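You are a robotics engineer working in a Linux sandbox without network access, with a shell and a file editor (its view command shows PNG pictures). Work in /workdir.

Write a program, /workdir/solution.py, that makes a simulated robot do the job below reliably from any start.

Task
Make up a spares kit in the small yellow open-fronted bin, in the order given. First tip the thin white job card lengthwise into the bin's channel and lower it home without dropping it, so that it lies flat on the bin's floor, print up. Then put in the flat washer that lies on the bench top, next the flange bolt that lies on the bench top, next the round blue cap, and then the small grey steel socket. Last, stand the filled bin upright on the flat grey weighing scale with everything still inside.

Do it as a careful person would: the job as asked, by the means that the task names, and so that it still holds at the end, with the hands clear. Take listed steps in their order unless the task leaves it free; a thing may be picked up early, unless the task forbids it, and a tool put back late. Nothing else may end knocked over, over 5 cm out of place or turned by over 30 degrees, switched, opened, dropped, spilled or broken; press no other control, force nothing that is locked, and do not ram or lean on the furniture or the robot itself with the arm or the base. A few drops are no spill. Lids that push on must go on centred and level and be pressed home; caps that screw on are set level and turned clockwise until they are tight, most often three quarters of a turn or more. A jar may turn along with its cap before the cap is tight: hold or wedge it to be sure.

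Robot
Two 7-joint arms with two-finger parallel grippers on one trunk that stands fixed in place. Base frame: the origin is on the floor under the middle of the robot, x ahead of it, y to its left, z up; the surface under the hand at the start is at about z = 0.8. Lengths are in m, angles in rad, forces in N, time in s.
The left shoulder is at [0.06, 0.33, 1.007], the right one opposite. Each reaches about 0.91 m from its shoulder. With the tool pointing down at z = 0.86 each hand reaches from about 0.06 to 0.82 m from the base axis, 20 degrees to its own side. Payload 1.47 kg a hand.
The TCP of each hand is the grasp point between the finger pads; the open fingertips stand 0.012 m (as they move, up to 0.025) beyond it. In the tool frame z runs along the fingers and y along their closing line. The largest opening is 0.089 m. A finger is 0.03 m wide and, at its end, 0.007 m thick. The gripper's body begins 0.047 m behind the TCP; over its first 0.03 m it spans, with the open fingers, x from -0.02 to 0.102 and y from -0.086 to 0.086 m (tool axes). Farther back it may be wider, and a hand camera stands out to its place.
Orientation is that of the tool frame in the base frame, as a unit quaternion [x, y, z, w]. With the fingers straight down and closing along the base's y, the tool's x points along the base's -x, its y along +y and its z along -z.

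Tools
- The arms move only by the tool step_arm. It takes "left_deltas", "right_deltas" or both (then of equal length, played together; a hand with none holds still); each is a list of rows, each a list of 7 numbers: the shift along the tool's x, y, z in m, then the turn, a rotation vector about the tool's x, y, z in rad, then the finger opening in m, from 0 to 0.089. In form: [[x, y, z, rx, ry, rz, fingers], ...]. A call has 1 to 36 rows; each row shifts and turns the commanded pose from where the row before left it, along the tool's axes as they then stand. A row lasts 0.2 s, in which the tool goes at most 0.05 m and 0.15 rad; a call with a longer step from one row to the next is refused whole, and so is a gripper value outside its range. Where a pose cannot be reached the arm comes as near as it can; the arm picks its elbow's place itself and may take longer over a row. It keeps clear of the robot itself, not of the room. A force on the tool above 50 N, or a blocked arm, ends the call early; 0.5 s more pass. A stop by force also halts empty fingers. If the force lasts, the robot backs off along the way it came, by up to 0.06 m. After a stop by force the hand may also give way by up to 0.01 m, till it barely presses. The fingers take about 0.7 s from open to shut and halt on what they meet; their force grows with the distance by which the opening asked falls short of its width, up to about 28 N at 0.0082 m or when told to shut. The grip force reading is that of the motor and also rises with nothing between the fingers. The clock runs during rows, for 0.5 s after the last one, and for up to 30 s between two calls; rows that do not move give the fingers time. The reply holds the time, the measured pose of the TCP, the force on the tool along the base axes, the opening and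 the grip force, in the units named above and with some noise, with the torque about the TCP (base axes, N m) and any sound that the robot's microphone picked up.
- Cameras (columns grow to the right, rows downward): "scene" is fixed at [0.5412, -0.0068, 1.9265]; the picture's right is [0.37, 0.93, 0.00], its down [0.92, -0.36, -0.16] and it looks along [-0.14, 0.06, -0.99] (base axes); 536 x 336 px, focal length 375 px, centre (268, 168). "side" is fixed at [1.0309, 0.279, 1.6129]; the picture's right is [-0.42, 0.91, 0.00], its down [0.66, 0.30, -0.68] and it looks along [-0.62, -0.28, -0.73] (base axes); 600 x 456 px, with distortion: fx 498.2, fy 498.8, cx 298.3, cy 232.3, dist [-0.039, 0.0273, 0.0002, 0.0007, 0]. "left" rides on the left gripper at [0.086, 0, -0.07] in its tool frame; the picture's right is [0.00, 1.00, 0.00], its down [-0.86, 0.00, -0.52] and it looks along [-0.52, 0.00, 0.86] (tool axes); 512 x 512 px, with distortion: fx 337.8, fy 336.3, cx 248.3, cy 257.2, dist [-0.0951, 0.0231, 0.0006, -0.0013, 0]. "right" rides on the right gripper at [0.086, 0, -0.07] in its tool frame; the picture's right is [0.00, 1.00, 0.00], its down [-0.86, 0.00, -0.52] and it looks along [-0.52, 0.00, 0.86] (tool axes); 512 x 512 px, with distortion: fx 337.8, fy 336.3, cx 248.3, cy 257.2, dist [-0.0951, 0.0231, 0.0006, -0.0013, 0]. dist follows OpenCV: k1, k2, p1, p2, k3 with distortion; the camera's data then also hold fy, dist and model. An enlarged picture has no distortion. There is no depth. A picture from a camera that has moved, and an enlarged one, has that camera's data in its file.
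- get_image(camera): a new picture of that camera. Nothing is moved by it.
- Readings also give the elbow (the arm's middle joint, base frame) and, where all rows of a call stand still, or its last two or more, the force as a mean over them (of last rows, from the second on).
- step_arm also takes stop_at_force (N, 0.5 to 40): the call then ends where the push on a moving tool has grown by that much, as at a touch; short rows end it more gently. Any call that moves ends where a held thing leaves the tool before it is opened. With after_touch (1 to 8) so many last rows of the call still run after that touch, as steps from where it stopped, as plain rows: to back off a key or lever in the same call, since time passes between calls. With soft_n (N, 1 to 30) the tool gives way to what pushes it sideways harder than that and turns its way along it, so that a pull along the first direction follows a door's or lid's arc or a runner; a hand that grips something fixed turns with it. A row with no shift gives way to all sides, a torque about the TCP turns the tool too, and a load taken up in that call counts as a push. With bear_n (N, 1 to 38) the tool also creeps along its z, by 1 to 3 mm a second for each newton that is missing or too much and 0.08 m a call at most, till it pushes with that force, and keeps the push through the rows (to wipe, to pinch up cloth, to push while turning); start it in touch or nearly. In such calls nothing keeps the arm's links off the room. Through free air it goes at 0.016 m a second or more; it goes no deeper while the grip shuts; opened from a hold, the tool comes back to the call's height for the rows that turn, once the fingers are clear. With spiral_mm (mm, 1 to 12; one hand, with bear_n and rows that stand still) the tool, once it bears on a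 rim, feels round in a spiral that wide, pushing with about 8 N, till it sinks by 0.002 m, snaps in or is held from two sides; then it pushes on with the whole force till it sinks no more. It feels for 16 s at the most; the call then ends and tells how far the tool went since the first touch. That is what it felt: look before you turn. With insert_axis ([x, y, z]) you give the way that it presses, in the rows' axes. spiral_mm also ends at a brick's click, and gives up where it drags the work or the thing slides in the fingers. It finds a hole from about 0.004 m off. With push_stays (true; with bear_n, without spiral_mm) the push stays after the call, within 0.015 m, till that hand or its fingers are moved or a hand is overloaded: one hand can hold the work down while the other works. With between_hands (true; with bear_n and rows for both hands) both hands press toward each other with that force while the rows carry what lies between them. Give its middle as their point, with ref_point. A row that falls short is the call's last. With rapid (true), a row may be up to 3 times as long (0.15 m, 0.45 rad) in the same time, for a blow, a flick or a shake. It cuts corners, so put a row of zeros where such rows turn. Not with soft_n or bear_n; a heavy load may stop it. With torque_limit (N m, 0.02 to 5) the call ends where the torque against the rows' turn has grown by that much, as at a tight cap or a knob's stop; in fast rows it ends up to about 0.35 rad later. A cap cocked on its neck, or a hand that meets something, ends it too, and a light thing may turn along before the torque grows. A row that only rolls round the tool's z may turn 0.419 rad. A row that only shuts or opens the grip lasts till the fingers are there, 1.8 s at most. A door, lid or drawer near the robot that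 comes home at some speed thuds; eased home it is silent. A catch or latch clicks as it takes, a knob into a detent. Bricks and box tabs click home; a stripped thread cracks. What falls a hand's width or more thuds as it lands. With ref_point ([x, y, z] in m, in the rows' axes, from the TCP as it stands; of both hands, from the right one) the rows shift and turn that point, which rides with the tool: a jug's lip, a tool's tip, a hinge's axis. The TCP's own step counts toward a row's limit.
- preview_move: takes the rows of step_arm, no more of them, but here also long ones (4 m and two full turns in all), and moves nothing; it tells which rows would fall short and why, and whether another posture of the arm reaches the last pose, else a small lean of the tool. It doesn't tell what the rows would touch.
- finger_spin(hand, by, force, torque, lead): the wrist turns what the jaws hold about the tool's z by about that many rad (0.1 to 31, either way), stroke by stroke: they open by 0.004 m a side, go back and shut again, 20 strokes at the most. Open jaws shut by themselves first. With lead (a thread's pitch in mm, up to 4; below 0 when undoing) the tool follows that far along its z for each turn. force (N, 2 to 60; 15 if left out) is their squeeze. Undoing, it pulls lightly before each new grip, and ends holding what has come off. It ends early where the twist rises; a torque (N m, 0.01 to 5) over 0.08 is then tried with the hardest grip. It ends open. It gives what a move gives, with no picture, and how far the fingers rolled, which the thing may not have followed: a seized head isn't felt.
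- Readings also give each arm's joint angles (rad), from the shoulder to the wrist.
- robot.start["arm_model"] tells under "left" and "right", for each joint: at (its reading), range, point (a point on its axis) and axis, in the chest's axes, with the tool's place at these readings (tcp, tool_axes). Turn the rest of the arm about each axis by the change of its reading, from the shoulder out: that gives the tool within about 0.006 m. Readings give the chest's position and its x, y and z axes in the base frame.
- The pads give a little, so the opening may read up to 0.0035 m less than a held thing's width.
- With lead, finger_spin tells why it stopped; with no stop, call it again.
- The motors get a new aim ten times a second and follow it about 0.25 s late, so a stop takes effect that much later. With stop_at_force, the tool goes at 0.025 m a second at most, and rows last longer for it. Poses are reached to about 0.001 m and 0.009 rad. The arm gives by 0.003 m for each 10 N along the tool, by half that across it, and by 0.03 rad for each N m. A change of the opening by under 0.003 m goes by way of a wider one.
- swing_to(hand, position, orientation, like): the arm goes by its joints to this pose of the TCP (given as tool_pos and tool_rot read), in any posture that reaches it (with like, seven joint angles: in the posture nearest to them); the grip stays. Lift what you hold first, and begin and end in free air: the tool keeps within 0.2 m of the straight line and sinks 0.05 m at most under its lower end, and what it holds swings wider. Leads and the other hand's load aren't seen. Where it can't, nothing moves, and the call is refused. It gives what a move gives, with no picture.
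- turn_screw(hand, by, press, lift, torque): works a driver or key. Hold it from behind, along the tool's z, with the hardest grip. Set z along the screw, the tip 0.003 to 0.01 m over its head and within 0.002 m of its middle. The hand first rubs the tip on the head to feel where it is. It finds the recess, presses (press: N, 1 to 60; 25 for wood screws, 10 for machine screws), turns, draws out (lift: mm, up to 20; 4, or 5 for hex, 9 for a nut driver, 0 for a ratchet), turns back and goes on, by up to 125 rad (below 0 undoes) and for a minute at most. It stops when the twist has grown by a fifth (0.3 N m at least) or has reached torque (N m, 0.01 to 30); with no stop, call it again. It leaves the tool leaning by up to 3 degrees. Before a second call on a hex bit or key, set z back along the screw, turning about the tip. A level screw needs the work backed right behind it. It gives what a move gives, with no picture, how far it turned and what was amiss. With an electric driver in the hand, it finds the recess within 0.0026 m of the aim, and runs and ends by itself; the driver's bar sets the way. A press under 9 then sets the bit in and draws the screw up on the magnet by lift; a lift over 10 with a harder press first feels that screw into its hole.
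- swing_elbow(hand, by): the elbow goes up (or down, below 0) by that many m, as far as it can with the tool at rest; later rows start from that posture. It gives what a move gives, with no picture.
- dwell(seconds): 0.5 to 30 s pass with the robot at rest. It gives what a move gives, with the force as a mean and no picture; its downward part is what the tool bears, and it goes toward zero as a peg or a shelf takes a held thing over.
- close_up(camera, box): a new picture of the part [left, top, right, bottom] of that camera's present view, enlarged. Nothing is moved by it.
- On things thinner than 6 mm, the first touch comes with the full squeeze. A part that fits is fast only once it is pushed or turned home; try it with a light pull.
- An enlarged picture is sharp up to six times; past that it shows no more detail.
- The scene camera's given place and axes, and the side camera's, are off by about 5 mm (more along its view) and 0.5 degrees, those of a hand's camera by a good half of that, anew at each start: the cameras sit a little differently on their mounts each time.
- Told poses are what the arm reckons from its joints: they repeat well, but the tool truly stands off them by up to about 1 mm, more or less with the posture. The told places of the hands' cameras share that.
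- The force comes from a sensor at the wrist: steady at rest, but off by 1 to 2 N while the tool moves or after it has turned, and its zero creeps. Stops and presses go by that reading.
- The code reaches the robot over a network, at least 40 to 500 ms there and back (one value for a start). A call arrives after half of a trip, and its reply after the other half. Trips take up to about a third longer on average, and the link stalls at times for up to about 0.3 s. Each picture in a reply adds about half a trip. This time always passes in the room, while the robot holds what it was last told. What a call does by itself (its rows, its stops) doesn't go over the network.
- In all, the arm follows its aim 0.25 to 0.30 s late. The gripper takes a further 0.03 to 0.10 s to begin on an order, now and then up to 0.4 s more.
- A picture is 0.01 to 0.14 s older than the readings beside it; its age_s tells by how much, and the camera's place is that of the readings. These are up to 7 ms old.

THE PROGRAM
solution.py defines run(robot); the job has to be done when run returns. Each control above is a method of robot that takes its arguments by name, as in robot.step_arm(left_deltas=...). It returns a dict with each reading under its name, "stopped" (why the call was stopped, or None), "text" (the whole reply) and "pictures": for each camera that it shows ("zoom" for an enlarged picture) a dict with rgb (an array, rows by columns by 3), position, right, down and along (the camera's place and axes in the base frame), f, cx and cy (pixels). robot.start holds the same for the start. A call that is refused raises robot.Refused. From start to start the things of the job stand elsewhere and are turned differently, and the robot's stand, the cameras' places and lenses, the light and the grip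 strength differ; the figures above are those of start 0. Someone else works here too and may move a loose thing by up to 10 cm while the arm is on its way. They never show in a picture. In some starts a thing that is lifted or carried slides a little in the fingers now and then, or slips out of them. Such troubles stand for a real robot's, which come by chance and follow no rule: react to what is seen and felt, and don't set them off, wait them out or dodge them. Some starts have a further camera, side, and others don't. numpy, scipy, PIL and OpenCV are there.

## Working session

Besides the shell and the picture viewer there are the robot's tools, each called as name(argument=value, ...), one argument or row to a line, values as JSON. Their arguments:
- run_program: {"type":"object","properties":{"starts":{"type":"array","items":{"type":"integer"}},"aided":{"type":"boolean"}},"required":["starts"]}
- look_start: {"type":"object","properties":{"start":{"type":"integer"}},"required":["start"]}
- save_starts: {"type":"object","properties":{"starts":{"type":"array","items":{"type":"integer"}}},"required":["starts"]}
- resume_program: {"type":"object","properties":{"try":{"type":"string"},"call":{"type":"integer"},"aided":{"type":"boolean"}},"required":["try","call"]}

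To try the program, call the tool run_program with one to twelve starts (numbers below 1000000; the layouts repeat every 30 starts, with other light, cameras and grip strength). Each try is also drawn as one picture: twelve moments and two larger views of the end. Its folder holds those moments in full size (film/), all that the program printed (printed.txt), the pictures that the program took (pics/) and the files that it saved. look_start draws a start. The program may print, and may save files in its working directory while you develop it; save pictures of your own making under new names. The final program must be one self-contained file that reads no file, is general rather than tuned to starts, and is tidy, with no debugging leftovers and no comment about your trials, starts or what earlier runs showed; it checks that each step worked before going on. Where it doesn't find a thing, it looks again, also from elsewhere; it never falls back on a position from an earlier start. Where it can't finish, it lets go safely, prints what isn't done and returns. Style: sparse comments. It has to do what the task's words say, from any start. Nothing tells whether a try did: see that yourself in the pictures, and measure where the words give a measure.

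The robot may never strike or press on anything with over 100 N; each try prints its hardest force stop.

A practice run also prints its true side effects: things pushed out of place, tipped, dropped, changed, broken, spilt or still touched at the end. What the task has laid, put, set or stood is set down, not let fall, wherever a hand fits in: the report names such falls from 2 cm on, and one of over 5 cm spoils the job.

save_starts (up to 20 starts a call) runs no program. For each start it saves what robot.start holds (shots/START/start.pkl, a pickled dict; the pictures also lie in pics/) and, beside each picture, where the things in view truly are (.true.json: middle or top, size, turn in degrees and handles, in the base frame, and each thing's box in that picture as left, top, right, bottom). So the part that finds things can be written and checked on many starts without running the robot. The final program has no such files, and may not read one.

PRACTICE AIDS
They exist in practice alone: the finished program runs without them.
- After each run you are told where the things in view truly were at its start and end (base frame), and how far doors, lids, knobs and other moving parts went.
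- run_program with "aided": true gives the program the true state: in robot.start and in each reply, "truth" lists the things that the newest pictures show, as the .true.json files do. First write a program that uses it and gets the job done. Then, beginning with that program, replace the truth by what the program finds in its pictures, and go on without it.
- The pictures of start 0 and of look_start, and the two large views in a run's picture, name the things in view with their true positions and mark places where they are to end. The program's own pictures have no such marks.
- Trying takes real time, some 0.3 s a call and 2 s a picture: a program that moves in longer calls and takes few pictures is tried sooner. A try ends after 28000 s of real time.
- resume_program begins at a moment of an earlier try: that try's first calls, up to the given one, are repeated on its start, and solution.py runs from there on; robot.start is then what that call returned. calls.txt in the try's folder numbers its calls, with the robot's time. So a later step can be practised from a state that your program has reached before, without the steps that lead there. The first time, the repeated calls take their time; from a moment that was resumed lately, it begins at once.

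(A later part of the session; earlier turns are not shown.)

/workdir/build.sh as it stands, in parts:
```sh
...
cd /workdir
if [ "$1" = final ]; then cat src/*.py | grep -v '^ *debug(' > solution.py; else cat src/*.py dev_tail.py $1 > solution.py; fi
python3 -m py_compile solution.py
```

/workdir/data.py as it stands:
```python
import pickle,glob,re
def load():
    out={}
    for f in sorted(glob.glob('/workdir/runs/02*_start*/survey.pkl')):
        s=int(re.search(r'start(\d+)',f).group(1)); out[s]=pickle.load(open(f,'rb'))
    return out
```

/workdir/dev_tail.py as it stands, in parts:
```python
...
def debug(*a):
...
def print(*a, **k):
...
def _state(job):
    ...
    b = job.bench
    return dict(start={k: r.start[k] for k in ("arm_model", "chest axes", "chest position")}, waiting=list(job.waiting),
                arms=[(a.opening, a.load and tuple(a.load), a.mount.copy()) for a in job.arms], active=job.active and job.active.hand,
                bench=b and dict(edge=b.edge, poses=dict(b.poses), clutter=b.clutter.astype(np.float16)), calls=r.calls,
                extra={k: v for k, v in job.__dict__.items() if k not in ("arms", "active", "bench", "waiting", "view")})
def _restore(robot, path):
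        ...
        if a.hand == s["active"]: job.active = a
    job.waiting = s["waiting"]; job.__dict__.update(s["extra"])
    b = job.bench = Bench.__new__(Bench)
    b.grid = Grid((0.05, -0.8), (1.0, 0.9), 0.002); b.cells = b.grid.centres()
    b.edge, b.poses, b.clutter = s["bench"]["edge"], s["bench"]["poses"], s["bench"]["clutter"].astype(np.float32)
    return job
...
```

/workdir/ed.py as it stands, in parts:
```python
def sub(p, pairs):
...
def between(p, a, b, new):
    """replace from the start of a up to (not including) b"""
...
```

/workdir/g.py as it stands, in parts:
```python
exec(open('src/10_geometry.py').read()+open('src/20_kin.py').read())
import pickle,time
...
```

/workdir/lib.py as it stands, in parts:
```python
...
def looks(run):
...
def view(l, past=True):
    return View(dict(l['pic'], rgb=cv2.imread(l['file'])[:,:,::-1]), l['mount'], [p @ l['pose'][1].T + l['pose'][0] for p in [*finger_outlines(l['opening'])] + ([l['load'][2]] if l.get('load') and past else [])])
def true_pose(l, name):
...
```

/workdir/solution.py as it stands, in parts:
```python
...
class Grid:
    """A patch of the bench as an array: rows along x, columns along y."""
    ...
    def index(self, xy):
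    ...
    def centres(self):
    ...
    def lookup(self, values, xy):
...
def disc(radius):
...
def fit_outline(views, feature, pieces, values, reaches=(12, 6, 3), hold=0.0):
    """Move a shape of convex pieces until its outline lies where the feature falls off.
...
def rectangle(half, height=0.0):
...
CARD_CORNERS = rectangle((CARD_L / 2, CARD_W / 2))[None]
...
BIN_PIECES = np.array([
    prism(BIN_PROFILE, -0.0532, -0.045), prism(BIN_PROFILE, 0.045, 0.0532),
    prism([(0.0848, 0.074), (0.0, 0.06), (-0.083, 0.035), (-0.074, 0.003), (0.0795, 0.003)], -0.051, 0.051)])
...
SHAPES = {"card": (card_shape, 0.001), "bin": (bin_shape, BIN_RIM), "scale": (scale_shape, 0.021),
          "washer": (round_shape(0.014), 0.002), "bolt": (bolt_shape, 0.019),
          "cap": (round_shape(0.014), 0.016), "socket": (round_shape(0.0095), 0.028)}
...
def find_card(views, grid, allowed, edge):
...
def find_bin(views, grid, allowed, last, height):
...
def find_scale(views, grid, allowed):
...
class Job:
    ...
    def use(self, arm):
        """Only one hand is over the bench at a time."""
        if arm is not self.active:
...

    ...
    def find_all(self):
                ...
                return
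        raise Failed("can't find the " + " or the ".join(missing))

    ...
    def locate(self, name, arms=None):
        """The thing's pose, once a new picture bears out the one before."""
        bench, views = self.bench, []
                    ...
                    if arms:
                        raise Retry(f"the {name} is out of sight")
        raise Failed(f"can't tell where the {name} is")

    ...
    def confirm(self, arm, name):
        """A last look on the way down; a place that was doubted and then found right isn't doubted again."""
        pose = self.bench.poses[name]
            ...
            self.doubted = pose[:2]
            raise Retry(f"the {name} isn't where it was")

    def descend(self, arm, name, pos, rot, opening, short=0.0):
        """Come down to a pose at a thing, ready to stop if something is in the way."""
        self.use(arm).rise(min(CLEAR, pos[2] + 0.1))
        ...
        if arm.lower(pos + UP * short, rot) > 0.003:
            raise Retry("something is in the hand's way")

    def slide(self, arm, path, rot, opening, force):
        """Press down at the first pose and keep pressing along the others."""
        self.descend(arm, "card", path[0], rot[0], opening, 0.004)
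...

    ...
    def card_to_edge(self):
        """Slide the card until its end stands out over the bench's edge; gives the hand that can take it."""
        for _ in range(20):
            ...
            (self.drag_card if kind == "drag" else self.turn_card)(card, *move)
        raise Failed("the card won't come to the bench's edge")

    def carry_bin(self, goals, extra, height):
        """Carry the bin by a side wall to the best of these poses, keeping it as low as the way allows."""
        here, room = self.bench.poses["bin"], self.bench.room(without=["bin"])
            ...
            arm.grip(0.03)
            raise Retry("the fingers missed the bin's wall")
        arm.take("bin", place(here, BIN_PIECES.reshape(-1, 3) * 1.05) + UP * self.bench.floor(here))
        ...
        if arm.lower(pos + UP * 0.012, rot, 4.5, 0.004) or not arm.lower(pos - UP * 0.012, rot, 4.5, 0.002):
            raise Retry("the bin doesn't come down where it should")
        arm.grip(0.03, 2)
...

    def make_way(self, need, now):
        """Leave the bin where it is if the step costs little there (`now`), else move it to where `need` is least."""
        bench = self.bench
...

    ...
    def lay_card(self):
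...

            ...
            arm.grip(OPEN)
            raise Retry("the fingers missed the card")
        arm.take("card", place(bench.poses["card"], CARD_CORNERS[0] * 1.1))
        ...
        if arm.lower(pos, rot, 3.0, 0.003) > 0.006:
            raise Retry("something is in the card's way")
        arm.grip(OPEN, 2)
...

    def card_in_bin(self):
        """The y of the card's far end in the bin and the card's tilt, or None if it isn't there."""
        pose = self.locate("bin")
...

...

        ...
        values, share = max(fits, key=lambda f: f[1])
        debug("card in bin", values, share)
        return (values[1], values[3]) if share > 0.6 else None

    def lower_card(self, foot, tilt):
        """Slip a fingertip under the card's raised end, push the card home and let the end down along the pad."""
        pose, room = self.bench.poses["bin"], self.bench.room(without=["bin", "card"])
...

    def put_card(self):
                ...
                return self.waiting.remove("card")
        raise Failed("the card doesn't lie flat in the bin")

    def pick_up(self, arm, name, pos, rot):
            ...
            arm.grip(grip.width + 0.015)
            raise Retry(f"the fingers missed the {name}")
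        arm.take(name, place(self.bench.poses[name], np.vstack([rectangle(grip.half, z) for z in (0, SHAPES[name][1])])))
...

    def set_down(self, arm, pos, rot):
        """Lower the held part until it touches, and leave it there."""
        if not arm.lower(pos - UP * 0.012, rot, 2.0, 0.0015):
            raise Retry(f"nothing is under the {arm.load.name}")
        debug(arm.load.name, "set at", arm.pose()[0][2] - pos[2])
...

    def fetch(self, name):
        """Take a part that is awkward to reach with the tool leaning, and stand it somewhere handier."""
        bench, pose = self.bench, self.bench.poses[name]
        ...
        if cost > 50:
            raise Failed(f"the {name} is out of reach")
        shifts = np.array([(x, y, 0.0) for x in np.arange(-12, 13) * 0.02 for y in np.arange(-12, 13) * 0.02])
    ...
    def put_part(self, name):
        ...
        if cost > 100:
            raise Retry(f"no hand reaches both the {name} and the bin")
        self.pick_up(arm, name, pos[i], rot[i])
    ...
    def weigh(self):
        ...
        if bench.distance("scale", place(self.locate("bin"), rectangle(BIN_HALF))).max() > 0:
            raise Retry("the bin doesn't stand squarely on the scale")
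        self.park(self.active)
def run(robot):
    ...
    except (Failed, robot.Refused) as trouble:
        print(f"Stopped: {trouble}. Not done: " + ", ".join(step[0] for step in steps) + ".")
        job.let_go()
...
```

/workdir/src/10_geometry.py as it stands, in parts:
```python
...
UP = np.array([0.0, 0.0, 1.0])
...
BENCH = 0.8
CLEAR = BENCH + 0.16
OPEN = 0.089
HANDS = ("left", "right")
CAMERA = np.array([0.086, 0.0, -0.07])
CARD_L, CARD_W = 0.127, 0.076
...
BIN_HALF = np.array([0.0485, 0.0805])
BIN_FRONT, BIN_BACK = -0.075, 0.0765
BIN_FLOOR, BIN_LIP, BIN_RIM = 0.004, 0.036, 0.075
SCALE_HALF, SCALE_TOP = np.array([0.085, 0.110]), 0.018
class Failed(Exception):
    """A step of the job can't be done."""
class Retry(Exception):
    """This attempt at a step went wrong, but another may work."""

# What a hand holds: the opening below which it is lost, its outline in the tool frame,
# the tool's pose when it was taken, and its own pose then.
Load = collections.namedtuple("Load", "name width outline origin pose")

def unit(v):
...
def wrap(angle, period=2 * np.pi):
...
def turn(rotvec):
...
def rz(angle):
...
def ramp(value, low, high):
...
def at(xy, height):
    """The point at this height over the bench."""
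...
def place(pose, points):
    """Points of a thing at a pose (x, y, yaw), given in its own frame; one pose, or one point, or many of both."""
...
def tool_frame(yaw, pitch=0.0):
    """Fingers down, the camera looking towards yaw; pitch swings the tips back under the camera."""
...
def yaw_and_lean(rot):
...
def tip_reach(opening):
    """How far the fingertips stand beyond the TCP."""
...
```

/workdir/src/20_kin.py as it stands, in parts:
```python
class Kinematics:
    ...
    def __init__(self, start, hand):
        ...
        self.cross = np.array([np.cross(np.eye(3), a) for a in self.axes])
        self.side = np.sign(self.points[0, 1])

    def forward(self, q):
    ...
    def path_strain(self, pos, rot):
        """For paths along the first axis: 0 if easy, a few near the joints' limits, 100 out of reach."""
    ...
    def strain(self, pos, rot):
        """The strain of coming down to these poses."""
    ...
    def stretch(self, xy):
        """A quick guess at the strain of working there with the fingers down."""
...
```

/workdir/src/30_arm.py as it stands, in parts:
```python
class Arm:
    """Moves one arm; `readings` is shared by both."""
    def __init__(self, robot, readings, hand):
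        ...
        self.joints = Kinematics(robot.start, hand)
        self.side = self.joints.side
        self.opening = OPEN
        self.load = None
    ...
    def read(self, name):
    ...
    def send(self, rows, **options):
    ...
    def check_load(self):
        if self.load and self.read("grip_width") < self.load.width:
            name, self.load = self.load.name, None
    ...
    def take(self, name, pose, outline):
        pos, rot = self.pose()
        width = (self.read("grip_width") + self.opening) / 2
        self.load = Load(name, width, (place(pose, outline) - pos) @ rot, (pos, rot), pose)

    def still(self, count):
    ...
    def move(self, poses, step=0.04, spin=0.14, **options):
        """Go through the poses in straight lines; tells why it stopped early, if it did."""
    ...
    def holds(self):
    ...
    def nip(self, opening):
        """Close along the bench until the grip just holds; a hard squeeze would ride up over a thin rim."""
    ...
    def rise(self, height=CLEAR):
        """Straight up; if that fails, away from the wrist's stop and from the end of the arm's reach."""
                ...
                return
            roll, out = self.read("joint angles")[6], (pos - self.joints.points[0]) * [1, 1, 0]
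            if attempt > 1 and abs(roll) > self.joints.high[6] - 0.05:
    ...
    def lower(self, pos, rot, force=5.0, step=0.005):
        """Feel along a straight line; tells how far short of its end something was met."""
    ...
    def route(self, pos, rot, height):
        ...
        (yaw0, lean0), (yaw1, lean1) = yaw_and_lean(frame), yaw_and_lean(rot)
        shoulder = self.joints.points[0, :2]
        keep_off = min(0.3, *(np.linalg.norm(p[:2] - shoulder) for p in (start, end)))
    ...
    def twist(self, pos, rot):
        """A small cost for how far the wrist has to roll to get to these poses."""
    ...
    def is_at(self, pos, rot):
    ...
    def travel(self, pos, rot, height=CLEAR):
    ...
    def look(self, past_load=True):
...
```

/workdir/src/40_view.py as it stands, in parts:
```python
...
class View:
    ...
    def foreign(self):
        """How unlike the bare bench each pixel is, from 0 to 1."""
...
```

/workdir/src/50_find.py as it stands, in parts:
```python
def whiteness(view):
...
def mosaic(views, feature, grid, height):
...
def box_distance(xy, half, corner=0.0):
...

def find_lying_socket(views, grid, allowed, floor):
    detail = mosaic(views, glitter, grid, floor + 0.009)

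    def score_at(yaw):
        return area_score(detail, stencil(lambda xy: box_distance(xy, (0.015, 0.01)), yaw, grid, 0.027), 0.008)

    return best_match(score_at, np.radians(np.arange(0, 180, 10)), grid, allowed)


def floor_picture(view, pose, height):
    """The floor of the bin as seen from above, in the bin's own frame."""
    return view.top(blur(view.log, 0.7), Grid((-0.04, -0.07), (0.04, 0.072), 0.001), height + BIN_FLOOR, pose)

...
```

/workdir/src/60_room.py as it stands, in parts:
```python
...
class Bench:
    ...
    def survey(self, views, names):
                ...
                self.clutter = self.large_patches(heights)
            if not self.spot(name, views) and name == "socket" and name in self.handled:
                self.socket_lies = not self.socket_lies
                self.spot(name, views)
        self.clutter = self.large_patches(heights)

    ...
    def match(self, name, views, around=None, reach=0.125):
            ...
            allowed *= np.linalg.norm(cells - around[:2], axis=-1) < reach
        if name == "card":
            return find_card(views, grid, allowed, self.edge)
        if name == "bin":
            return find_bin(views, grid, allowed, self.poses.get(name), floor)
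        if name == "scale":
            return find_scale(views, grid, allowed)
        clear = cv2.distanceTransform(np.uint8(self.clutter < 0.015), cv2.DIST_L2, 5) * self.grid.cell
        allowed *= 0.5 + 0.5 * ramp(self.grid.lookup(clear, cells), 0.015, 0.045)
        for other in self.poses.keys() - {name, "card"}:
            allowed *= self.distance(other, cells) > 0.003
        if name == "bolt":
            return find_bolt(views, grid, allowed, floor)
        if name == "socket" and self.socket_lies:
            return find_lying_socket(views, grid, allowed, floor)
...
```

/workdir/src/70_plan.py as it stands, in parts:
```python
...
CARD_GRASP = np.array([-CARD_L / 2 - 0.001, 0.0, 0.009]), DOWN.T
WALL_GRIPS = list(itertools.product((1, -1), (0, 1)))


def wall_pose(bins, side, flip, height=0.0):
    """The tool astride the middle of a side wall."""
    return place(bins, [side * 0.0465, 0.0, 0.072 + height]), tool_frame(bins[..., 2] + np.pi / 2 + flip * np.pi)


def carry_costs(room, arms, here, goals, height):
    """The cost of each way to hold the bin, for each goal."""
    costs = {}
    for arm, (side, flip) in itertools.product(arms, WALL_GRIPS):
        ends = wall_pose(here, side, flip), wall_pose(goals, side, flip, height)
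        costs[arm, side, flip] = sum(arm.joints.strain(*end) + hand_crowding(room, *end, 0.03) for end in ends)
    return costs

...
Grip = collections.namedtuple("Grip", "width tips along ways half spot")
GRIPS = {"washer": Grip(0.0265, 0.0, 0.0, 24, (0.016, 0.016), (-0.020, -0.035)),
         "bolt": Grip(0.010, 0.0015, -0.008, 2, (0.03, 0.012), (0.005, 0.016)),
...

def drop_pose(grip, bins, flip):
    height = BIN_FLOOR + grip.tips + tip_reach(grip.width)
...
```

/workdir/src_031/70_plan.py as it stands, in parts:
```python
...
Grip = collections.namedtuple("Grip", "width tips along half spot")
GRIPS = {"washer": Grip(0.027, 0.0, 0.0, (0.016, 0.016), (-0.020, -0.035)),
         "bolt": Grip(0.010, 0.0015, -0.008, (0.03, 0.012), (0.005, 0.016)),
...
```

```bash
cd /workdir && python3 --version && python3 - <<'EOF'
from ed import *
sub('src/70_plan.py', [('Grip(0.0265,', 'Grip(0.027,'),
('''def drop_pose(grip, bins, flip):''', '''def drop_pose(grip, bins, flip):'''),
])
open('src/70_plan.py','a').write('''

def drop_costs(arms, grip, bins):
    """For each hand, the strain of either way round in the bin."""
    return np.array([[arm.joints.strain(*drop_pose(grip, bins, flip)) for flip in (0, 1)] for arm in arms])
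''')
sub('src/10_geometry.py', [
('''# What a hand holds: the opening below which it is lost, its outline in the tool frame,
# the tool's pose when it was taken, and its own pose then.
Load = collections.namedtuple("Load", "name width outline origin pose")''',
'''# What a hand holds: its outline in the tool frame, and the tool's pose and its own when it was taken.
Load = collections.namedtuple("Load", "name outline origin pose")''')])
sub('src/30_arm.py', [
('self.read("grip_width") < self.load.width:', 'self.read("grip_width") < self.opening + 0.002:'),
('''        width = (self.read("grip_width") + self.opening) / 2
        self.load = Load(name, width, (place''', '''        self.load = Load(name, (place'''),
])
sub('src/60_room.py', [
('''        if name == "card":
            return find_card(views, grid, allowed, self.edge)
        if name == "bin":
            return find_bin(views, grid, allowed, self.poses.get(name), floor)
        if name == "scale":
            return find_scale(views, grid, allowed)
        clear = cv2.distanceTransform(np.uint8(self.clutter < 0.015), cv2.DIST_L2, 5) * self.grid.cell
        allowed *= 0.5 + 0.5 * ramp(self.grid.lookup(clear, cells), 0.015, 0.045)
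        for other in self.poses.keys() - {name, "card"}:
            allowed *= self.distance(other, cells) > 0.003
''', '''        if name == "bin":
            return find_bin(views, grid, allowed, self.poses.get(name), floor)
        if name == "scale":
            return find_scale(views, grid, allowed)
        for other in self.poses.keys() - {name, "card"}:
            allowed *= self.distance(other, cells) > 0.003
        if name == "card":
            return find_card(views, grid, allowed, self.edge)
        clear = cv2.distanceTransform(np.uint8(self.clutter < 0.015), cv2.DIST_L2, 5) * self.grid.cell
        allowed *= 0.5 + 0.5 * ramp(self.grid.lookup(clear, cells), 0.015, 0.045)
'''),
])
EOF
cat > src/80_job.py <<'EOF'


# Camera places and directions from which each hand surveys its side of the bench.
SURVEY = {"right": [(0.47, 0.08, 1.22, -90), (0.45, -0.12, 1.24, -90), (0.42, -0.32, 1.24, -90),
                    (0.30, -0.2, 1.2, -20), (0.62, -0.1, 1.2, 180)],
          "left": [(0.45, 0.44, 1.22, 90), (0.66, 0.45, 1.2, 180), (0.64, 0.15, 1.2, 180),
                   (0.47, 0.22, 1.22, 90), (0.47, 0.0, 1.22, 90), (0.30, 0.25, 1.2, 20)]}
BEARINGS = np.arange(16) * np.pi / 8


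class Job:
    def __init__(self, robot):
        readings = dict(robot.start)
        self.arms = [Arm(robot, readings, hand) for hand in HANDS]
        self.bench = Bench()
        self.active = self.view = self.before = None
        self.doubted = np.zeros(2)

    def park(self, arm):
        pos, rot = np.array([0.25, arm.side * 0.62, 1.12]), tool_frame(arm.side * 2.4)
        if not arm.is_at(pos, rot):
            arm.rise(CLEAR + 0.08)
            arm.travel(pos, rot, 1.1)

    def use(self, arm):
        """Only one hand is over the bench at a time."""
        if arm is not self.active:
            self.park(self.arms[1 - self.arms.index(arm)])
            self.active = arm
        return arm

    def attempt(self, step, *arguments):
        reason = None
        for _ in range(8):
            try:
                if reason:
                    print(f"Trying again: {reason}.")
                    self.let_go()
                    self.search("bin", "scale")
                return step(*arguments)
            except Retry as trouble:
                reason = trouble
        raise Failed(reason)

    def let_go(self):
        """Put what the hand holds back where it was, or else straight down, and lift the hand clear."""
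        arm = self.active
        if arm is None:
            return
        if arm.load:
            name, _, (pos, rot), pose = arm.load
            with contextlib.suppress(Retry):
                arm.travel(pos + UP * 0.03, rot)
            if arm.load:
                here, rot = arm.pose()
                arm.lower(np.r_[here[:2], pos[2] - 0.001], rot, 4.5, 0.002)
                arm.grip(min(arm.read("grip_width") + 0.016, OPEN), 2)
                self.bench.poses[name] = pose
        arm.rise()

    # Looking

    def sweep(self, offset):
        views = []
        for arm in self.arms[::-1]:
            self.use(arm).rise()
            arm.grip(OPEN)
            for x, y, z, yaw in SURVEY[arm.hand]:
                rot = tool_frame(np.radians(yaw) + 6 * offset, 0.3)
                arm.travel(np.array([x, y + offset, z]) - rot @ CAMERA, rot, 1.05)
                views.append(arm.look())
        return views

    def search(self, *names):
        """Survey the bench, each time from other places, until all these things have a pose."""
        offsets = [0.0, 0.06, -0.06]
        while missing := [name for name in names if name not in self.bench.poses]:
            if not offsets:
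                raise Failed("can't find the " + " or the ".join(missing))
            self.bench.survey(self.sweep(offsets.pop(0)), missing)

    def look_at(self, name, distance, arms=None, unlike=(), bias=0.0, pitch=0.2):
        """A picture of a thing from the handiest of the bearings round it, other than those of the views `unlike`."""
        pose, room = self.bench.poses[name], self.bench.room(without=[name])
        point, rot = at(pose, 0.0), tool_frame(pose[2] + BEARINGS, pitch)
        pos = point - rot @ (CAMERA + np.array([-0.35, 0.0, 0.94]) * distance)
        pos[:, 2] = np.maximum(pos[:, 2], BENCH + 0.125)
        sight = room(np.linspace(point, pos + rot @ CAMERA, 20)[1:]).min(0)
        cost = bias + hand_crowding(room, pos, rot, OPEN) + 5 * ramp(sight, 0.015, -0.005)
        for view in unlike:
            cost += 3 * ramp(rot[:, :, 1] @ view.axes[:, 0], -0.2, 1.0)
        arms = arms or self.arms
        costs = [cost + arm.joints.strain(pos, rot) + arm.twist(pos, rot) + 1.5 * (arm is not self.active)
                 for arm in arms]
        a, i = np.unravel_index(np.argmin(costs), np.shape(costs))
        self.use(arms[a]).travel(pos[i], rot[i])
        self.view = arms[a].look()
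        return self.view

    def locate(self, name, arms=None):
        """The thing's pose, once a new picture bears out the one before."""
        bench, views = self.bench, []
        distance = {"card": 0.27, "bin": 0.3, "scale": 0.36}.get(name, 0.21)
        for _ in range(6):
            self.search(name)
            last = bench.poses[name]
            views.append(self.look_at(name, distance, arms, views[-1:]))
            if bench.spot(name, views[-1:], last, 0.006 if name in PARTS else 0.025):
                return bench.poses[name]
            if not bench.spot(name, views[-1:], last):
                for _ in range(2):
                    views.append(self.look_at(name, 0.36, arms, views[-1:]))
                if not bench.spot(name, views[-2:], last, 0.18):
                    del bench.poses[name]
                    if self.active.load:
                        raise Retry(f"the {name} is out of sight")
        raise Failed(f"can't tell where the {name} is")

    def confirm(self, arm, name):
        """A last look on the way down; a place that was doubted and then found right isn't doubted again."""
        pose = self.bench.poses[name]
        if np.linalg.norm(pose[:2] - self.doubted) < 0.004 or self.bench.still_there(name, arm.look()):
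            return True
        self.doubted = pose[:2]
        return False

    def look_into_bin(self, arm, bias):
        """A slanting look, which keeps off glare: the hand, its bearing from the bin and the picture of the floor."""
        bench = self.bench
        for _ in range(3):
            view = self.look_at("bin", 0.27, [arm], bias=bias, pitch=-0.1)
            if bench.spot("bin", [view], bench.poses["bin"], 0.025):
                pose = bench.poses["bin"]
                return arm, yaw_and_lean(arm.pose()[1])[0] - pose[2], floor_picture(view, pose, bench.floor(pose))
            self.locate("bin")
        raise Retry("the bin's floor can't be seen")

    # Reaching

    def descend(self, arm, name, pos, rot, opening, short=0.0):
        """Come down to a pose at a thing, ready to stop if something is in the way."""
        self.use(arm).rise(min(CLEAR, pos[2] + 0.1))
        if abs(arm.opening - opening) > 0.001:
            arm.grip(opening)
        arm.travel(pos + UP * max(BENCH + 0.125 - pos[2], 0.06), rot)
        if not self.confirm(arm, name):
            raise Retry(f"the {name} isn't where it was")
        if arm.lower(pos + UP * short, rot) > 0.003:
            raise Retry("something is in the hand's way")

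    def hover(self, arm, aim, height):
        """Bring the load over the pose that `aim` gives for the bin, following the bin if it has been moved."""
        for _ in range(3):
            pos, rot = aim(self.bench.poses["bin"])
            arm.travel(pos + UP * height, rot, CLEAR + 0.01)
            if self.confirm(arm, "bin"):
                return pos, rot
            self.locate("bin", [arm])
        raise Retry("the bin isn't where it was")

    # The bin

    def carry_bin(self, goals, extra, height):
        """Carry the bin by a side wall to the best of these poses, keeping it as low as the way allows."""
        bench = self.bench
        here, room = bench.poses["bin"], bench.room(without=["bin"])
        costs = carry_costs(room, self.arms, here, goals, height)
        arm, side, flip = way = min(costs, key=lambda k: (costs[k] + extra).min() + 0.5 * (k[0] is not self.active))
        goal = goals[(costs[way] + extra).argmin()]
        self.descend(arm, "bin", *wall_pose(here, side, flip, bench.floor(here)), 0.03)
        if not 0.002 < arm.grip(0.0, 2) < 0.008:
            arm.grip(0.03)
            raise Retry("the fingers missed the bin's wall")
        arm.take("bin", bench.take("bin"), BIN_PIECES.reshape(-1, 3) * 1.05 + UP * bench.floor(here))
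        grasp, frame = arm.pose()
        points = (place(here, plate(BIN_HALF + 0.005, bench.floor(here) - 0.004)) - grasp) @ frame
        pos, rot = wall_pose(goal, side, flip, height)
        for lift in (0.01, 0.022, 0.033, 0.045, 0.07, 0.11):
            route = arm.route(pos + UP * 0.01, rot, grasp[2] + lift)
            if lift > height + 0.008 and min(room(points @ r.T + p).min() for p, r in route[:-1]) > 0.006:
                break
        arm.shift(UP * lift, 0.006)
        arm.travel(pos + UP * (lift - height), rot, grasp[2] + lift)
        if height and not self.confirm(arm, "scale"):
            raise Retry("the scale isn't where it was")
        if arm.lower(pos + UP * 0.012, rot, 4.5, 0.004) or not arm.lower(pos - UP * 0.012, rot, 4.5, 0.002):
            raise Retry("the bin doesn't come down where it should")
        arm.grip(0.03, 2)
        bench.poses["bin"] = goal
        arm.rise(CLEAR + height)

    def make_way(self, need, now):
        """Leave the bin where it is if the step costs little there (`now`), else move it to where `need` is least."""
        bench = self.bench
        if now < 2.5:
            return False
        here, room = self.locate("bin"), bench.room(without=["bin"])
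        steps = np.arange(-10, 11) * 0.03
        goals = here + np.array(list(itertools.product(steps, steps, wrap(np.arange(24) * np.pi / 12))))
        footprint = place(goals, plate(BIN_HALF + 0.005, 0.0))
        cost = (crowding(room(footprint).min(1) - 0.006) + 20 * ramp(footprint[..., 0].min(1) - bench.edge, 0.02, 0.0)
                + 3 * np.linalg.norm((goals - here)[:, :2], axis=1) + 0.15 * np.abs(goals[:, 2] - here[2]))
        for name in bench.poses.keys() - {"bin", "card"}:
            other = bench.poses[name]
            served = [arm.joints.stretch(goals) + arm.joints.stretch(other) for arm in self.arms]
            cost += np.minimum(np.min(served, axis=0), 1.0)
            if name in PARTS:
                cost += 0.7 * ramp(np.linalg.norm(footprint[..., :2] - other[:2], axis=-1).min(1), 0.07, 0.02)
        keep = np.argsort(cost)[:1200]
        goals, left = goals[keep], need(goals[keep])
        cost = cost[keep] + np.where(left < now - 1.5, left, np.inf)
        keep = np.argsort(cost)[:150]
        goals, cost = goals[keep], cost[keep]
        if (cost + np.min(list(carry_costs(room, self.arms, here, goals, 0.0).values()), axis=0)).min() > now + 1:
            return False
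        self.carry_bin(goals, cost, 0.0)
        self.locate("bin")
        return True

    def weigh(self):
        bench = self.bench
        scale = bench.poses["scale"] if bench.floor(bench.poses["bin"]) else self.locate("scale")
        # Turned like this, the bin keeps off the tare button, whichever end that is at.
        goals = scale + np.outer(np.radians([-13, 167, 90, 270]), UP)
        extra = np.array([0.0, 0.0, 3.0, 3.0])

        def need(bins):
            return np.min([arm.joints.strain(*wall_pose(bins, *grip))
                           + (arm.joints.strain(*wall_pose(goals, *grip, SCALE_TOP)) + extra).min()
                           for arm in self.arms for grip in WALL_GRIPS], axis=0)

        if not self.make_way(need, need(bench.poses["bin"])):
            self.locate("bin")
        self.carry_bin(goals, extra + 0.1 * np.abs(wrap(goals[:, 2] - bench.poses["bin"][2])), SCALE_TOP)
        if bench.distance("scale", place(self.locate("bin"), rectangle(BIN_HALF))).max() > 0:
            raise Retry("the bin doesn't stand squarely on the scale")
        self.park(self.active)

    # The card

    def slide(self, arm, path, rot, opening, force):
        """Press down at the first pose and keep pressing along the others."""
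        self.descend(arm, "card", path[0], rot[0], opening, 0.004)
        arm.lower(path[0] - UP * 0.004, rot[0], 2.0, 0.001)
        sunk = arm.pose()[0][2] - path[0][2]
        rows = arm.rows([(p + UP * sunk, r) for p, r in zip(path[1:], rot[1:])], 1.0, 1.0)
        arm.send(arm.still(4) + rows, bear_n=force)
        arm.shift(UP * 0.02, 0.005)
        arm.rise(BENCH + 0.125)

    def drag_card(self, card, goal):
        by = (goal - card) * [1, 1, 0]
        by /= np.ceil(np.linalg.norm(by) / DRAG_STROKE)
        shares = np.linspace(-0.03, 0.97, int(np.linalg.norm(by) / 0.004) + 2)
        path = at(card, tip_reach(DRAG_OPENING)) + np.outer(shares, by)
        skews = np.arange(12) * np.pi / 6
        rots = tool_frame(np.arctan2(by[1], by[0]) + skews)
        ends = np.broadcast_to(path[[0, len(path) // 2, -1], None], (3, 12, 3))
        cost = hand_crowding(self.bench.room(without=["card"]), ends, rots, DRAG_OPENING).max(0) + np.abs(np.sin(skews))
        costs = [cost + arm.joints.path_strain(ends, rots) + (arm is not self.active) for arm in self.arms]
        a, i = np.unravel_index(np.argmin(costs), (2, 12))
        self.slide(self.arms[a], path, [rots[i]] * len(path), DRAG_OPENING, 9)
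        self.bench.poses["card"] = card + 0.92 * by

    def turn_card(self, card, end, angle):
        sense = np.sign(angle)
        cards = np.array([turned(card, end, a) for a in np.linspace(-0.045 * sense, angle, int(abs(angle) / 0.03) + 4)])
        room, options = self.bench.room(without=["card"]), []
        for arm, flip in itertools.product(self.arms, (0, 1)):
            pos, rot = fence_pose(cards, end, sense, flip)
            cost = arm.joints.path_strain(pos, rot) + hand_crowding(room, pos, rot, FENCE_OPENING).max()
            options.append((cost + (arm is not self.active), arm, pos, rot))
        _, arm, pos, rot = min(options, key=lambda o: o[0])
        self.slide(arm, pos, rot, FENCE_OPENING, 3)
        self.bench.poses["card"] = cards[-1]

    def card_to_edge(self):
        """Slide the card until its end stands out over the bench's edge; gives the hand that can take it."""
        for _ in range(20):
            card = self.locate("card")
            strains = [arm.joints.strain(*pinch_pose(card)) for arm in self.arms]
            if can_pinch(card, self.bench.edge) and min(strains) < 3:
                return self.arms[np.argmin(strains)]
            kind, *move = CardPlanner(self.bench, self.arms).next_move(card)
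            (self.drag_card if kind == "drag" else self.turn_card)(card, *move)
        raise Failed("the card won't come to the bench's edge")

    def lay_card(self):
        """Take the card by its end and tip it into the bin, the far end on the floor and the near end on the lip."""
        bench = self.bench
        arm = self.card_to_edge()
        room = bench.room(without=["bin", "card"])

        def need(bins):
            pos, rot = laying_pose(bins, CARD_GRASP)
            ramps = [ramp_cost(room, a, bins, roll) for a in self.arms for roll in (1, -1)]
            return arm.joints.strain(pos, rot) + hand_crowding(room, pos, rot, OPEN) + np.min(ramps, axis=0)

        self.make_way(need, need(bench.poses["bin"]))
        self.locate("bin", [arm])
        self.descend(arm, "card", *pinch_pose(bench.poses["card"]), OPEN)
        if abs(arm.grip(CARD_W - 0.01, 4) - CARD_W) > 0.004:
            arm.grip(OPEN)
            raise Retry("the fingers missed the card")
        arm.take("card", bench.take("card"), CARD_CORNERS[0] * 1.1)
        arm.shift(UP * 0.012, 0.004)
        pos, rot = arm.pose()
        arm.travel(np.array([bench.edge + 0.1, pos[1], CLEAR]), rot)
        grasp = measure_grasp(arm, CARD_GRASP)
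        self.hover(arm, lambda pose: laying_pose(pose, grasp), 0.11)
        pos, rot = laying_pose(bench.poses["bin"], measure_grasp(arm, grasp))
        arm.move([(pos + UP * 0.1, rot)])
        if arm.lower(pos, rot, 3.0, 0.003) > 0.006:
            raise Retry("something is in the card's way")
        arm.grip(OPEN, 2)
        arm.shift(rz(bench.poses["bin"][2]) @ [0.0, -0.025, 0.01], 0.007)
        arm.rise()

    def card_in_bin(self):
        """The y of the card's far end in the bin and the card's tilt, or None if it isn't there."""
        pose = self.locate("bin")

        def pieces(values):
            x, foot, yaw, tilt = values
            axes = rz(np.pi / 2 + yaw) @ turn([0.0, tilt, 0.0])
            return place(pose, (CARD_CORNERS - [CARD_L / 2, 0, 0]) @ axes.T + [x, foot, BIN_FLOOR])

        guesses = [(0, foot, 0, leaning_card(foot)) for foot in (CARD_FOOT - 0.02, CARD_FOOT, CARD_FOOT + 0.02)]
        fits = [fit_outline([self.view], paper, pieces, guess, (16, 8, 3), 5) for guess in guesses + [(0, 0.07, 0, 0)]]
        values, share = max(fits, key=lambda f: f[1])
        debug("card in bin", values, share)
        return (values[1], values[3]) if share > 0.6 else None

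    def lower_card(self, foot, tilt):
        """Slip a fingertip under the card's raised end, push the card home and let the end down along the pad."""
        pose, room = self.bench.poses["bin"], self.bench.room(without=["bin"])
        steps = ramp_steps(1000 * (BIN_BACK - foot + CARD_L * np.cos(tilt)), 1000 * CARD_L * np.sin(tilt))
        arm, roll = min(itertools.product(self.arms, (1, -1)),
                        key=lambda w: ramp_cost(room, w[0], pose, w[1], steps) + 0.5 * (w[0] is not self.active))
        path = [ramp_pose(pose, *step, roll) for step in steps]
        self.descend(arm, "bin", *path[0], RAMP_OPENING)
        arm.move(path[1:], 0.003, 0.04, stop_at_force=8.0)
        arm.shift(UP * 0.015, 0.003)
        arm.rise()

    def put_card(self):
        for _ in range(4):
            lie = None if "card" in self.bench.poses else self.card_in_bin()
            if lie is None:
                self.lay_card()
            elif lie[1] > 0.06:
                self.lower_card(*lie)
            else:
                debug("print", print_contrast(floor_picture(self.view, self.bench.poses["bin"], 0.0)))
                return
        raise Failed("the card doesn't lie flat in the bin")

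    # The parts

    def grip_for(self, name):
        return LYING_SOCKET if name == "socket" and self.bench.socket_lies else GRIPS[name]

    def grasps(self, name, room, lean=0.0):
        """The poses for taking a part, and what each costs either hand."""
        grip = self.grip_for(name)
        pos, rot = pick_poses(grip, self.bench.poses[name], lean)
        crowd = hand_crowding(room, pos, rot, grip.width + GAPE)
        costs = np.array([arm.joints.strain(pos, rot) + crowd for arm in self.arms])
        if name == "washer":
            costs = np.max([np.roll(costs, -i, axis=1) for i in range(3)], axis=0)
        return pos, rot, costs

    def pick_up(self, arm, name, pos, rot):
        grip, middle = self.grip_for(name), at(self.bench.poses[name], 0.0)
        low = grip.tips < 0.003
        for swing in (0.0, np.pi / 6):
            tcp, frame = middle + rz(swing) @ (pos - middle), rz(swing) @ rot
            self.descend(arm, name, tcp, frame, grip.width + GAPE, 0.004 * low)
            if low:
                arm.lower(tcp - UP * 0.006, frame, 2.0, 0.001)
            # A hold wider than the washer sits askew and wouldn't bear a firm squeeze: take it from further round.
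            if name != "washer" or arm.nip(grip.width + 0.001) < grip.width + 0.001:
                break
            arm.grip(grip.width + GAPE)
        if low:
            arm.shift(UP * (grip.tips or 0.003))
        spare = arm.grip(grip.width - 0.009, 3) - grip.width
        debug(name, "held", float(arm.read("grip_width")))
        if not arm.holds() or not -0.004 < spare < (0.011 if name == "bolt" else 0.004):
            arm.grip(grip.width + GAPE)
            raise Retry(f"the fingers missed the {name}")
        arm.take(name, self.bench.take(name), np.vstack([rectangle(grip.half, z) for z in (0, SHAPES[name][1])]))
        arm.shift(UP * 0.01, 0.004)

    def set_down(self, arm, pos, rot):
        """Lower the held part until it touches, and leave it there."""
        if arm.lower(pos + UP * 0.02, rot) > 0.003:
            raise Retry(f"something is in the {arm.load.name}'s way")
        if not arm.lower(pos - UP * 0.012, rot, 2.0, 0.0015):
            raise Retry(f"nothing is under the {arm.load.name}")
        debug(arm.load.name, "set at", arm.pose()[0][2] - pos[2])
        arm.shift(UP * 0.0007)
        arm.grip(arm.read("grip_width") + 0.008, 2)
        arm.shift(UP * 0.02, 0.006)
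        arm.rise(BENCH + 0.125)

    def fetch(self, name):
        """Take a part that is awkward to reach with the tool leaning, and stand it somewhere handier."""
        bench, pose = self.bench, self.bench.poses[name]
        room, options = bench.room(without=[name]), []
        for lean in (-0.6, -0.4, -0.2, 0.0, 0.2, 0.4, 0.6):
            pos, rot, costs = self.grasps(name, room, lean)
            a, i = np.unravel_index(costs.argmin(), costs.shape)
            options.append((costs[a, i] + 3 * abs(lean), self.arms[a], pos[i], rot[i]))
        cost, arm, pos, rot = min(options, key=lambda o: o[0])
        if cost > 50:
            raise Failed(f"the {name} is out of reach")
        self.pick_up(arm, name, pos, rot)
        pos, rot = np.r_[arm.pose()[0][:2], pos[2]], arm.pose()[1]
        shifts = np.array([(x, y, 0.0) for x in np.arange(-12, 13) * 0.02 for y in np.arange(-12, 13) * 0.02])
        spots = at(pose + shifts, 0.0)
        cost = (arm.joints.strain(pos + shifts, rot) + arm.joints.stretch(spots + 0.05 * unit(spots - arm.shoulder))
                + hand_crowding(room, pos + shifts, rot, OPEN) + 3 * crowding(room(spots) - 0.035)
                + 20 * ramp(spots[:, 0] - bench.edge, 0.08, 0.04) + 3 * np.linalg.norm(shifts, axis=1))
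        shift = shifts[cost.argmin()]
        arm.travel(pos + shift + UP * 0.03, rot)
        self.set_down(arm, pos + shift, rot)
        bench.poses[name] = pose + shift

    def bring_together(self, name):
        """See to it that one hand can both take the part and reach into the bin."""
        bench, pose = self.bench, self.locate(name)
        grip = self.grip_for(name)

        def least(room, bins):
            picks, drops = self.grasps(name, room)[2], drop_costs(self.arms, grip, bins)
            return np.min([pick.min() + drop.min(0) for pick, drop in zip(picks, drops)], axis=0)

        def need(bins):
            gap = np.array([bench.distance("bin", bench.poses[name], one) for one in bins])
            return least(bench.room(without=[name, "bin"]), bins) + 5 * ramp(gap, 0.075, 0.03)

        if min(arm.joints.strain(*pick_poses(grip, pose)).min() for arm in self.arms) > 4:
            self.fetch(name)
            self.locate(name)
        if self.make_way(need, least(bench.room(without=[name]), bench.poses["bin"])):
            self.locate(name)

    def carry_in(self, name):
        bench, grip, options = self.bench, self.grip_for(name), []
        pos, rot, picks = self.grasps(name, bench.room(without=[name]))
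        for arm, pick, drop in zip(self.arms, picks, drop_costs(self.arms, grip, bench.poses["bin"])):
            flips = np.arange(2) if grip.ways == 2 else np.full(grip.ways, drop.argmin())
            cost = pick + drop[flips] + arm.twist(pos, rot) + (arm is not self.active)
            options.append((cost.min(), arm, cost.argmin(), flips[cost.argmin()]))
        cost, arm, i, flip = min(options, key=lambda o: o[0])
        if cost > 100:
            raise Retry(f"no hand reaches both the {name} and the bin")
        self.before = self.look_into_bin(arm, 3 * np.abs(np.cos(BEARINGS)))
        self.pick_up(arm, name, pos[i], rot[i])
        self.set_down(arm, *self.hover(arm, lambda pose: drop_pose(grip, pose, flip), 0.095))

    def arrived(self):
        """Whether something new lies in the bin, seen from the same place as before the part was taken."""
        if self.before is None:
            return False
        arm, bearing, before = self.before
        after = self.look_into_bin(arm, 20 * np.abs(wrap(BEARINGS - bearing)))[2]
        debug("novelty", novelty(before, after))
        return novelty(before, after) > 0.05

    def put_part(self, name):
        if name in self.bench.poses or not self.arrived():
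            self.bring_together(name)
            self.carry_in(name)
            if not self.arrived():
                raise Retry(f"the {name} can't be seen in the bin")
        self.before = None


def run(robot):
    job = Job(robot)
    steps = [("finding the things", job.search, *SIGHTING), ("laying the card in the bin", job.put_card),
             *((f"putting in the {name}", job.put_part, name) for name in PARTS),
             ("standing the bin on the scale", job.weigh)]
    try:
        while steps:
            job.attempt(*steps[0][1:])
            steps.pop(0)
    except (Failed, robot.Refused) as trouble:
        print(f"Stopped: {trouble}. Not done: " + ", ".join(step[0] for step in steps) + ".")
        with contextlib.suppress(Retry, Failed, robot.Refused):
            job.let_go()
EOF
python3 - <<'EOF'
from ed import *
sub('src/70_plan.py', [('''WALL_GRIPS = list(itertools.product((1, -1), (0, 1)))
''', '''WALL_GRIPS = list(itertools.product((1, -1), (0, 1)))


def measure_grasp(arm, grasp):
    """The held card's place and axes in the tool frame, from a new picture."""
    view, (pos, rot) = arm.look(past_load=False), arm.pose()

    def pieces(values):
        return (CARD_CORNERS @ (grasp[1] @ turn(values[3:])).T + grasp[0] + values[:3]) @ rot.T + pos

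    values, share = fit_outline([view], paper, pieces, np.zeros(6), (40, 20, 10, 5, 3), 60)
    if share < 0.6:
        raise Retry("the card isn't held as it should be")
    return grasp[0] + values[:3], grasp[1] @ turn(values[3:])
''')])
sub('src/30_arm.py', [('''        self.side = self.joints.side
''', '''        self.shoulder = self.joints.points[0]
        self.side = np.sign(self.shoulder[1])
'''),
('(pos - self.joints.points[0]) * [1, 1, 0]', '(pos - self.shoulder) * [1, 1, 0]'),
('shoulder = self.joints.points[0, :2]', 'shoulder = self.shoulder[:2]'),
])
sub('src/20_kin.py', [('''        self.side = np.sign(self.points[0, 1])
''', '')])
sub('dev_tail.py', [
('''"chest position")}, waiting=list(job.waiting),''', '''"chest position")},'''),
('''bench=b and dict(edge=b.edge, poses=dict(b.poses), clutter=b.clutter.astype(np.float16)), calls=r.calls,
                extra={k: v for k, v in job.__dict__.items() if k not in ("arms", "active", "bench", "waiting", "view")})''',
'''bench=dict(edge=b.edge, poses=dict(b.poses), clutter=b.clutter.astype(np.float16), handled=set(b.handled)), calls=r.calls)'''),
('''    job.waiting = s["waiting"]; job.__dict__.update(s["extra"])
    b = job.bench = Bench.__new__(Bench)
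    b.grid = Grid((0.05, -0.8), (1.0, 0.9), 0.002); b.cells = b.grid.centres()
''', '''    b = job.bench; b.handled = s["bench"].get("handled", set())
'''),
])
sub('lib.py', [("[l['load'][2]]", "[l['load'][2 if np.ndim(l['load'][1]) == 0 else 1]]")])
EOF
./build.sh && python3 -m pyflakes solution.py 2>/dev/null | head; awk 'length>120{print FILENAME": "FNR}' src/*.py
cat > t8.py <<'EOF'
from lib import *
import re
for run,a,b in [('034_start55',145,153),('034_start56',53,61)]:
    for l in looks(run):
        if a<=l['calls']<=b:
            v=view(l); t=l['truth']['socket']; p=np.array(t['centre']); grid=Grid(p[:2]-0.17,p[:2]+0.17,0.001); d=np.linalg.norm(grid.centres()-p[:2],axis=-1)
            pose,s=find_lying_socket([v],grid,np.float32(d<0.01),0); q,s2=find_lying_socket([v],grid,np.float32((d>0.03)&(d<0.12)),0)
            print(run,l['calls'],round(s,2),np.round(1000*(pose[:2]-p[:2])),round(np.degrees(pose[2])),t['yaw'],'| other',round(s2,2),np.round(q,3))
out=[]
for d in sorted(glob.glob('runs/029*')+glob.glob('runs/03[01]*')):
    run=d[5:]; L=looks(run); m=int(re.findall(r'@ (\d+) put_part washer', open(d+'/log.txt').read())[0])
    l=[l for l in L if l['calls']<=m][-1]; f=floor_picture(view(l),true_pose(l,'bin'),0.0)
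    light=f[8:-8,26:-8,2]; bh=cv2.morphologyEx(light,cv2.MORPH_BLACKHAT,disc(3))
    out.append(f"{print_contrast(f):.2f}/{min(np.percentile(bh[:20],60),np.percentile(bh[-20:],60)):.3f}")
print(' '.join(out))
EOF
python3 t8.py
```

```text
Python 3.13.15
034_start55 145 0.54 [-1.  1.] 120 -157.0 | other 0.55 [0.499 0.053 1.222]
034_start55 149 0.58 [-2. -2.] 110 -157.0 | other 0.29 [ 0.437 -0.072  2.094]
034_start55 153 0.49 [ 0. -1.] 110 -157.0 | other 0.39 [ 0.481 -0.038  1.571]
034_start56 53 0.44 [ 5. -2.] 90 -73.0 | other 0.53 [0.508 0.277 1.92 ]
034_start56 56 0.41 [ 0. -1.] 30 -73.0 | other 0.44 [0.5   0.285 1.92 ]
034_start56 61 0.34 [1. 2.] 20 -73.0 | other 0.45 [0.495 0.28  0.349]
0.56/0.004 0.63/0.003 0.46/0.002 0.48/0.001 0.25/0.000 0.49/0.005 0.49/0.002 0.25/0.002 0.42/0.005 0.52/0.005 0.37/0.000 0.52/0.001 0.41/0.001 0.37/0.000 0.48/0.004 1.12/0.001 0.43/0.003 0.40/0.000 0.74/0.000 0.31/0.001 0.43/0.002 0.44/0.001 0.55/0.001 0.45/0.004 0.69/0.000
```

```bash
cd /workdir && cat > t8.py <<'EOF'
from lib import *
import lib
def f1(v): return glitter(v)
def f2(v): return cv2.morphologyEx(np.maximum(glitter(v), v.foreign()), cv2.MORPH_CLOSE, disc(2))
def f3(v): return cv2.morphologyEx(ramp(glitter(v), 0.2, 0.6), cv2.MORPH_CLOSE, disc(3))
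def f4(v): return cv2.morphologyEx(np.maximum(ramp(glitter(v), 0.2, 0.6), whiteness(v)), cv2.MORPH_CLOSE, disc(3))
def make(feat, half):
    def find(views, grid, allowed, floor):
        detail = mosaic(views, feat, grid, floor + 0.009)
        return best_match(lambda yaw: area_score(detail, stencil(lambda xy: box_distance(xy, half), yaw, grid, 0.028), 0.008), np.radians(np.arange(0, 180, 10)), grid, allowed)
    return find
pos=[]
for run,a,b in [('034_start55',145,153),('034_start56',53,61)]:
    pos += [(view(l), l['truth']['socket']) for l in looks(run) if a<=l['calls']<=b]
neg=[]
for run in ('031_start55','031_start57','031_start104','031_start106'):
    L=looks(run); s=pickle.load(open(sorted(glob.glob(f'runs/{run}/state*.pkl'),key=lambda f:int(f.split('state')[1][:-4]))[0],'rb'))
    b=Bench(); b.edge,b.poses,b.clutter=s['bench']['edge'],s['bench']['poses'],s['bench']['clutter'].astype(np.float32); b.socket_lies=True
    b.poses['card2']=b.poses['card']; SHAPES['card2']=(lambda xy: card_shape(xy)-0.01,0); b.poses['s2']=b.poses['socket']; SHAPES['s2']=(round_shape(0.03),0)
    neg.append((b,[view(l) for l in L[:11]]))
for feat in (f1,f2,f3,f4):
    find=make(feat,(0.0155,0.0105)); lib.find_lying_socket=find; o=[]
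    for v,t in pos:
        p=np.array(t['centre']); grid=Grid(p[:2]-0.1,p[:2]+0.1,0.001); d=np.linalg.norm(grid.centres()-p[:2],axis=-1)
        pose,s=find([v],grid,np.float32(d<0.01),0); o.append(f"{s:.2f} e{1000*np.linalg.norm(pose[:2]-p[:2]):.0f} {np.degrees(pose[2]):.0f}d")
    print(feat.__name__, ' | '.join(o), ' NEG', [f"{b.match('socket',V)[1]:.2f}" for b,V in neg])
EOF
time python3 t8.py
```

```text
f1 0.57 e2 120d | 0.59 e3 110d | 0.51 e1 110d | 0.45 e7 90d | 0.42 e1 30d | 0.35 e1 20d  NEG ['0.40', '0.39', '0.35', '0.41']
f2 0.62 e2 120d | 0.60 e5 110d | 0.68 e2 120d | 0.46 e7 90d | 0.50 e0 30d | 0.45 e1 40d  NEG ['0.76', '0.76', '0.41', '0.55']
f3 0.74 e1 110d | 0.91 e3 110d | 0.83 e1 110d | 0.61 e0 30d | 0.72 e1 30d | 0.67 e1 30d  NEG ['0.51', '0.46', '0.44', '0.44']
f4 0.74 e1 110d | 0.91 e3 110d | 0.83 e1 110d | 0.60 e0 30d | 0.69 e0 30d | 0.65 e1 30d  NEG ['0.51', '0.46', '0.50', '0.57']
real	0m19.932s
user	0m20.175s
sys	0m0.887s
```

```bash
cd /workdir && python3 - <<'EOF'
from ed import *
between('src/50_find.py', 'def find_lying_socket', 'def floor_picture', '''def find_lying_socket(views, grid, allowed, floor):
    def sparkle(view):
        return cv2.morphologyEx(ramp(glitter(view), 0.2, 0.6), cv2.MORPH_CLOSE, disc(3))

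    def score_at(yaw):
        return area_score(image, stencil(lambda xy: box_distance(xy, (0.0155, 0.0105)), yaw, grid, 0.028), 0.008)

    image = 0.87 * mosaic(views, sparkle, grid, floor + 0.009)
    return best_match(score_at, np.radians(np.arange(0, 180, 10)), grid, allowed)


''')
sub('src/60_room.py', [('''            if not self.spot(name, views) and name == "socket" and name in self.handled:
                self.socket_lies = not self.socket_lies
                self.spot(name, views)
''', '''            self.socket_lies &= name != "socket"
            if not self.spot(name, views) and name == "socket" and name in self.handled:
                self.socket_lies = True
                self.spot(name, views)
''')])
sub('src/80_job.py', [('''            else:
                debug("print", print_contrast(floor_picture(self.view, self.bench.poses["bin"], 0.0)))
                return
''', '''            elif print_contrast(floor_picture(self.view, self.bench.poses["bin"], 0.0)) < 0.06:
                raise Failed("the card lies print down")
            else:
                return
'''), ('return novelty(before, after) > 0.05', 'return novelty(before, after) > 0.0')])
EOF
cat > chk.sh <<'EOF'
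#!/bin/bash
for d in runs/$1*; do echo "${d#runs/} carry:$(grep -c carry_bin $d/log.txt) drag:$(grep -c drag_card $d/log.txt) turn:$(grep -c turn_card $d/log.txt) |" $(grep "set at\|held 0" $d/log.txt | awk '{printf "%.1f ", $NF*1000}') '| nov' $(grep novelty $d/log.txt | awk '{printf "%.2f ", $NF}') '|' $(grep "card in bin" $d/log.txt | sed 's/.*card in bin//' | tr -d '[]' | awk '{printf "(%.0f %.2f s%.2f) ", $2*1000, $4, $5}'); grep " NO " $d/log.txt | awk '{ for(i=1;i<=NF;i++) if($i=="err") s=$(i-1); if (!($3=="still" && $4=="bin" && s>0.45)) print}' | cut -c4-100 | head -${2:-3}; done
EOF
./build.sh
```

```text
(no output)
```

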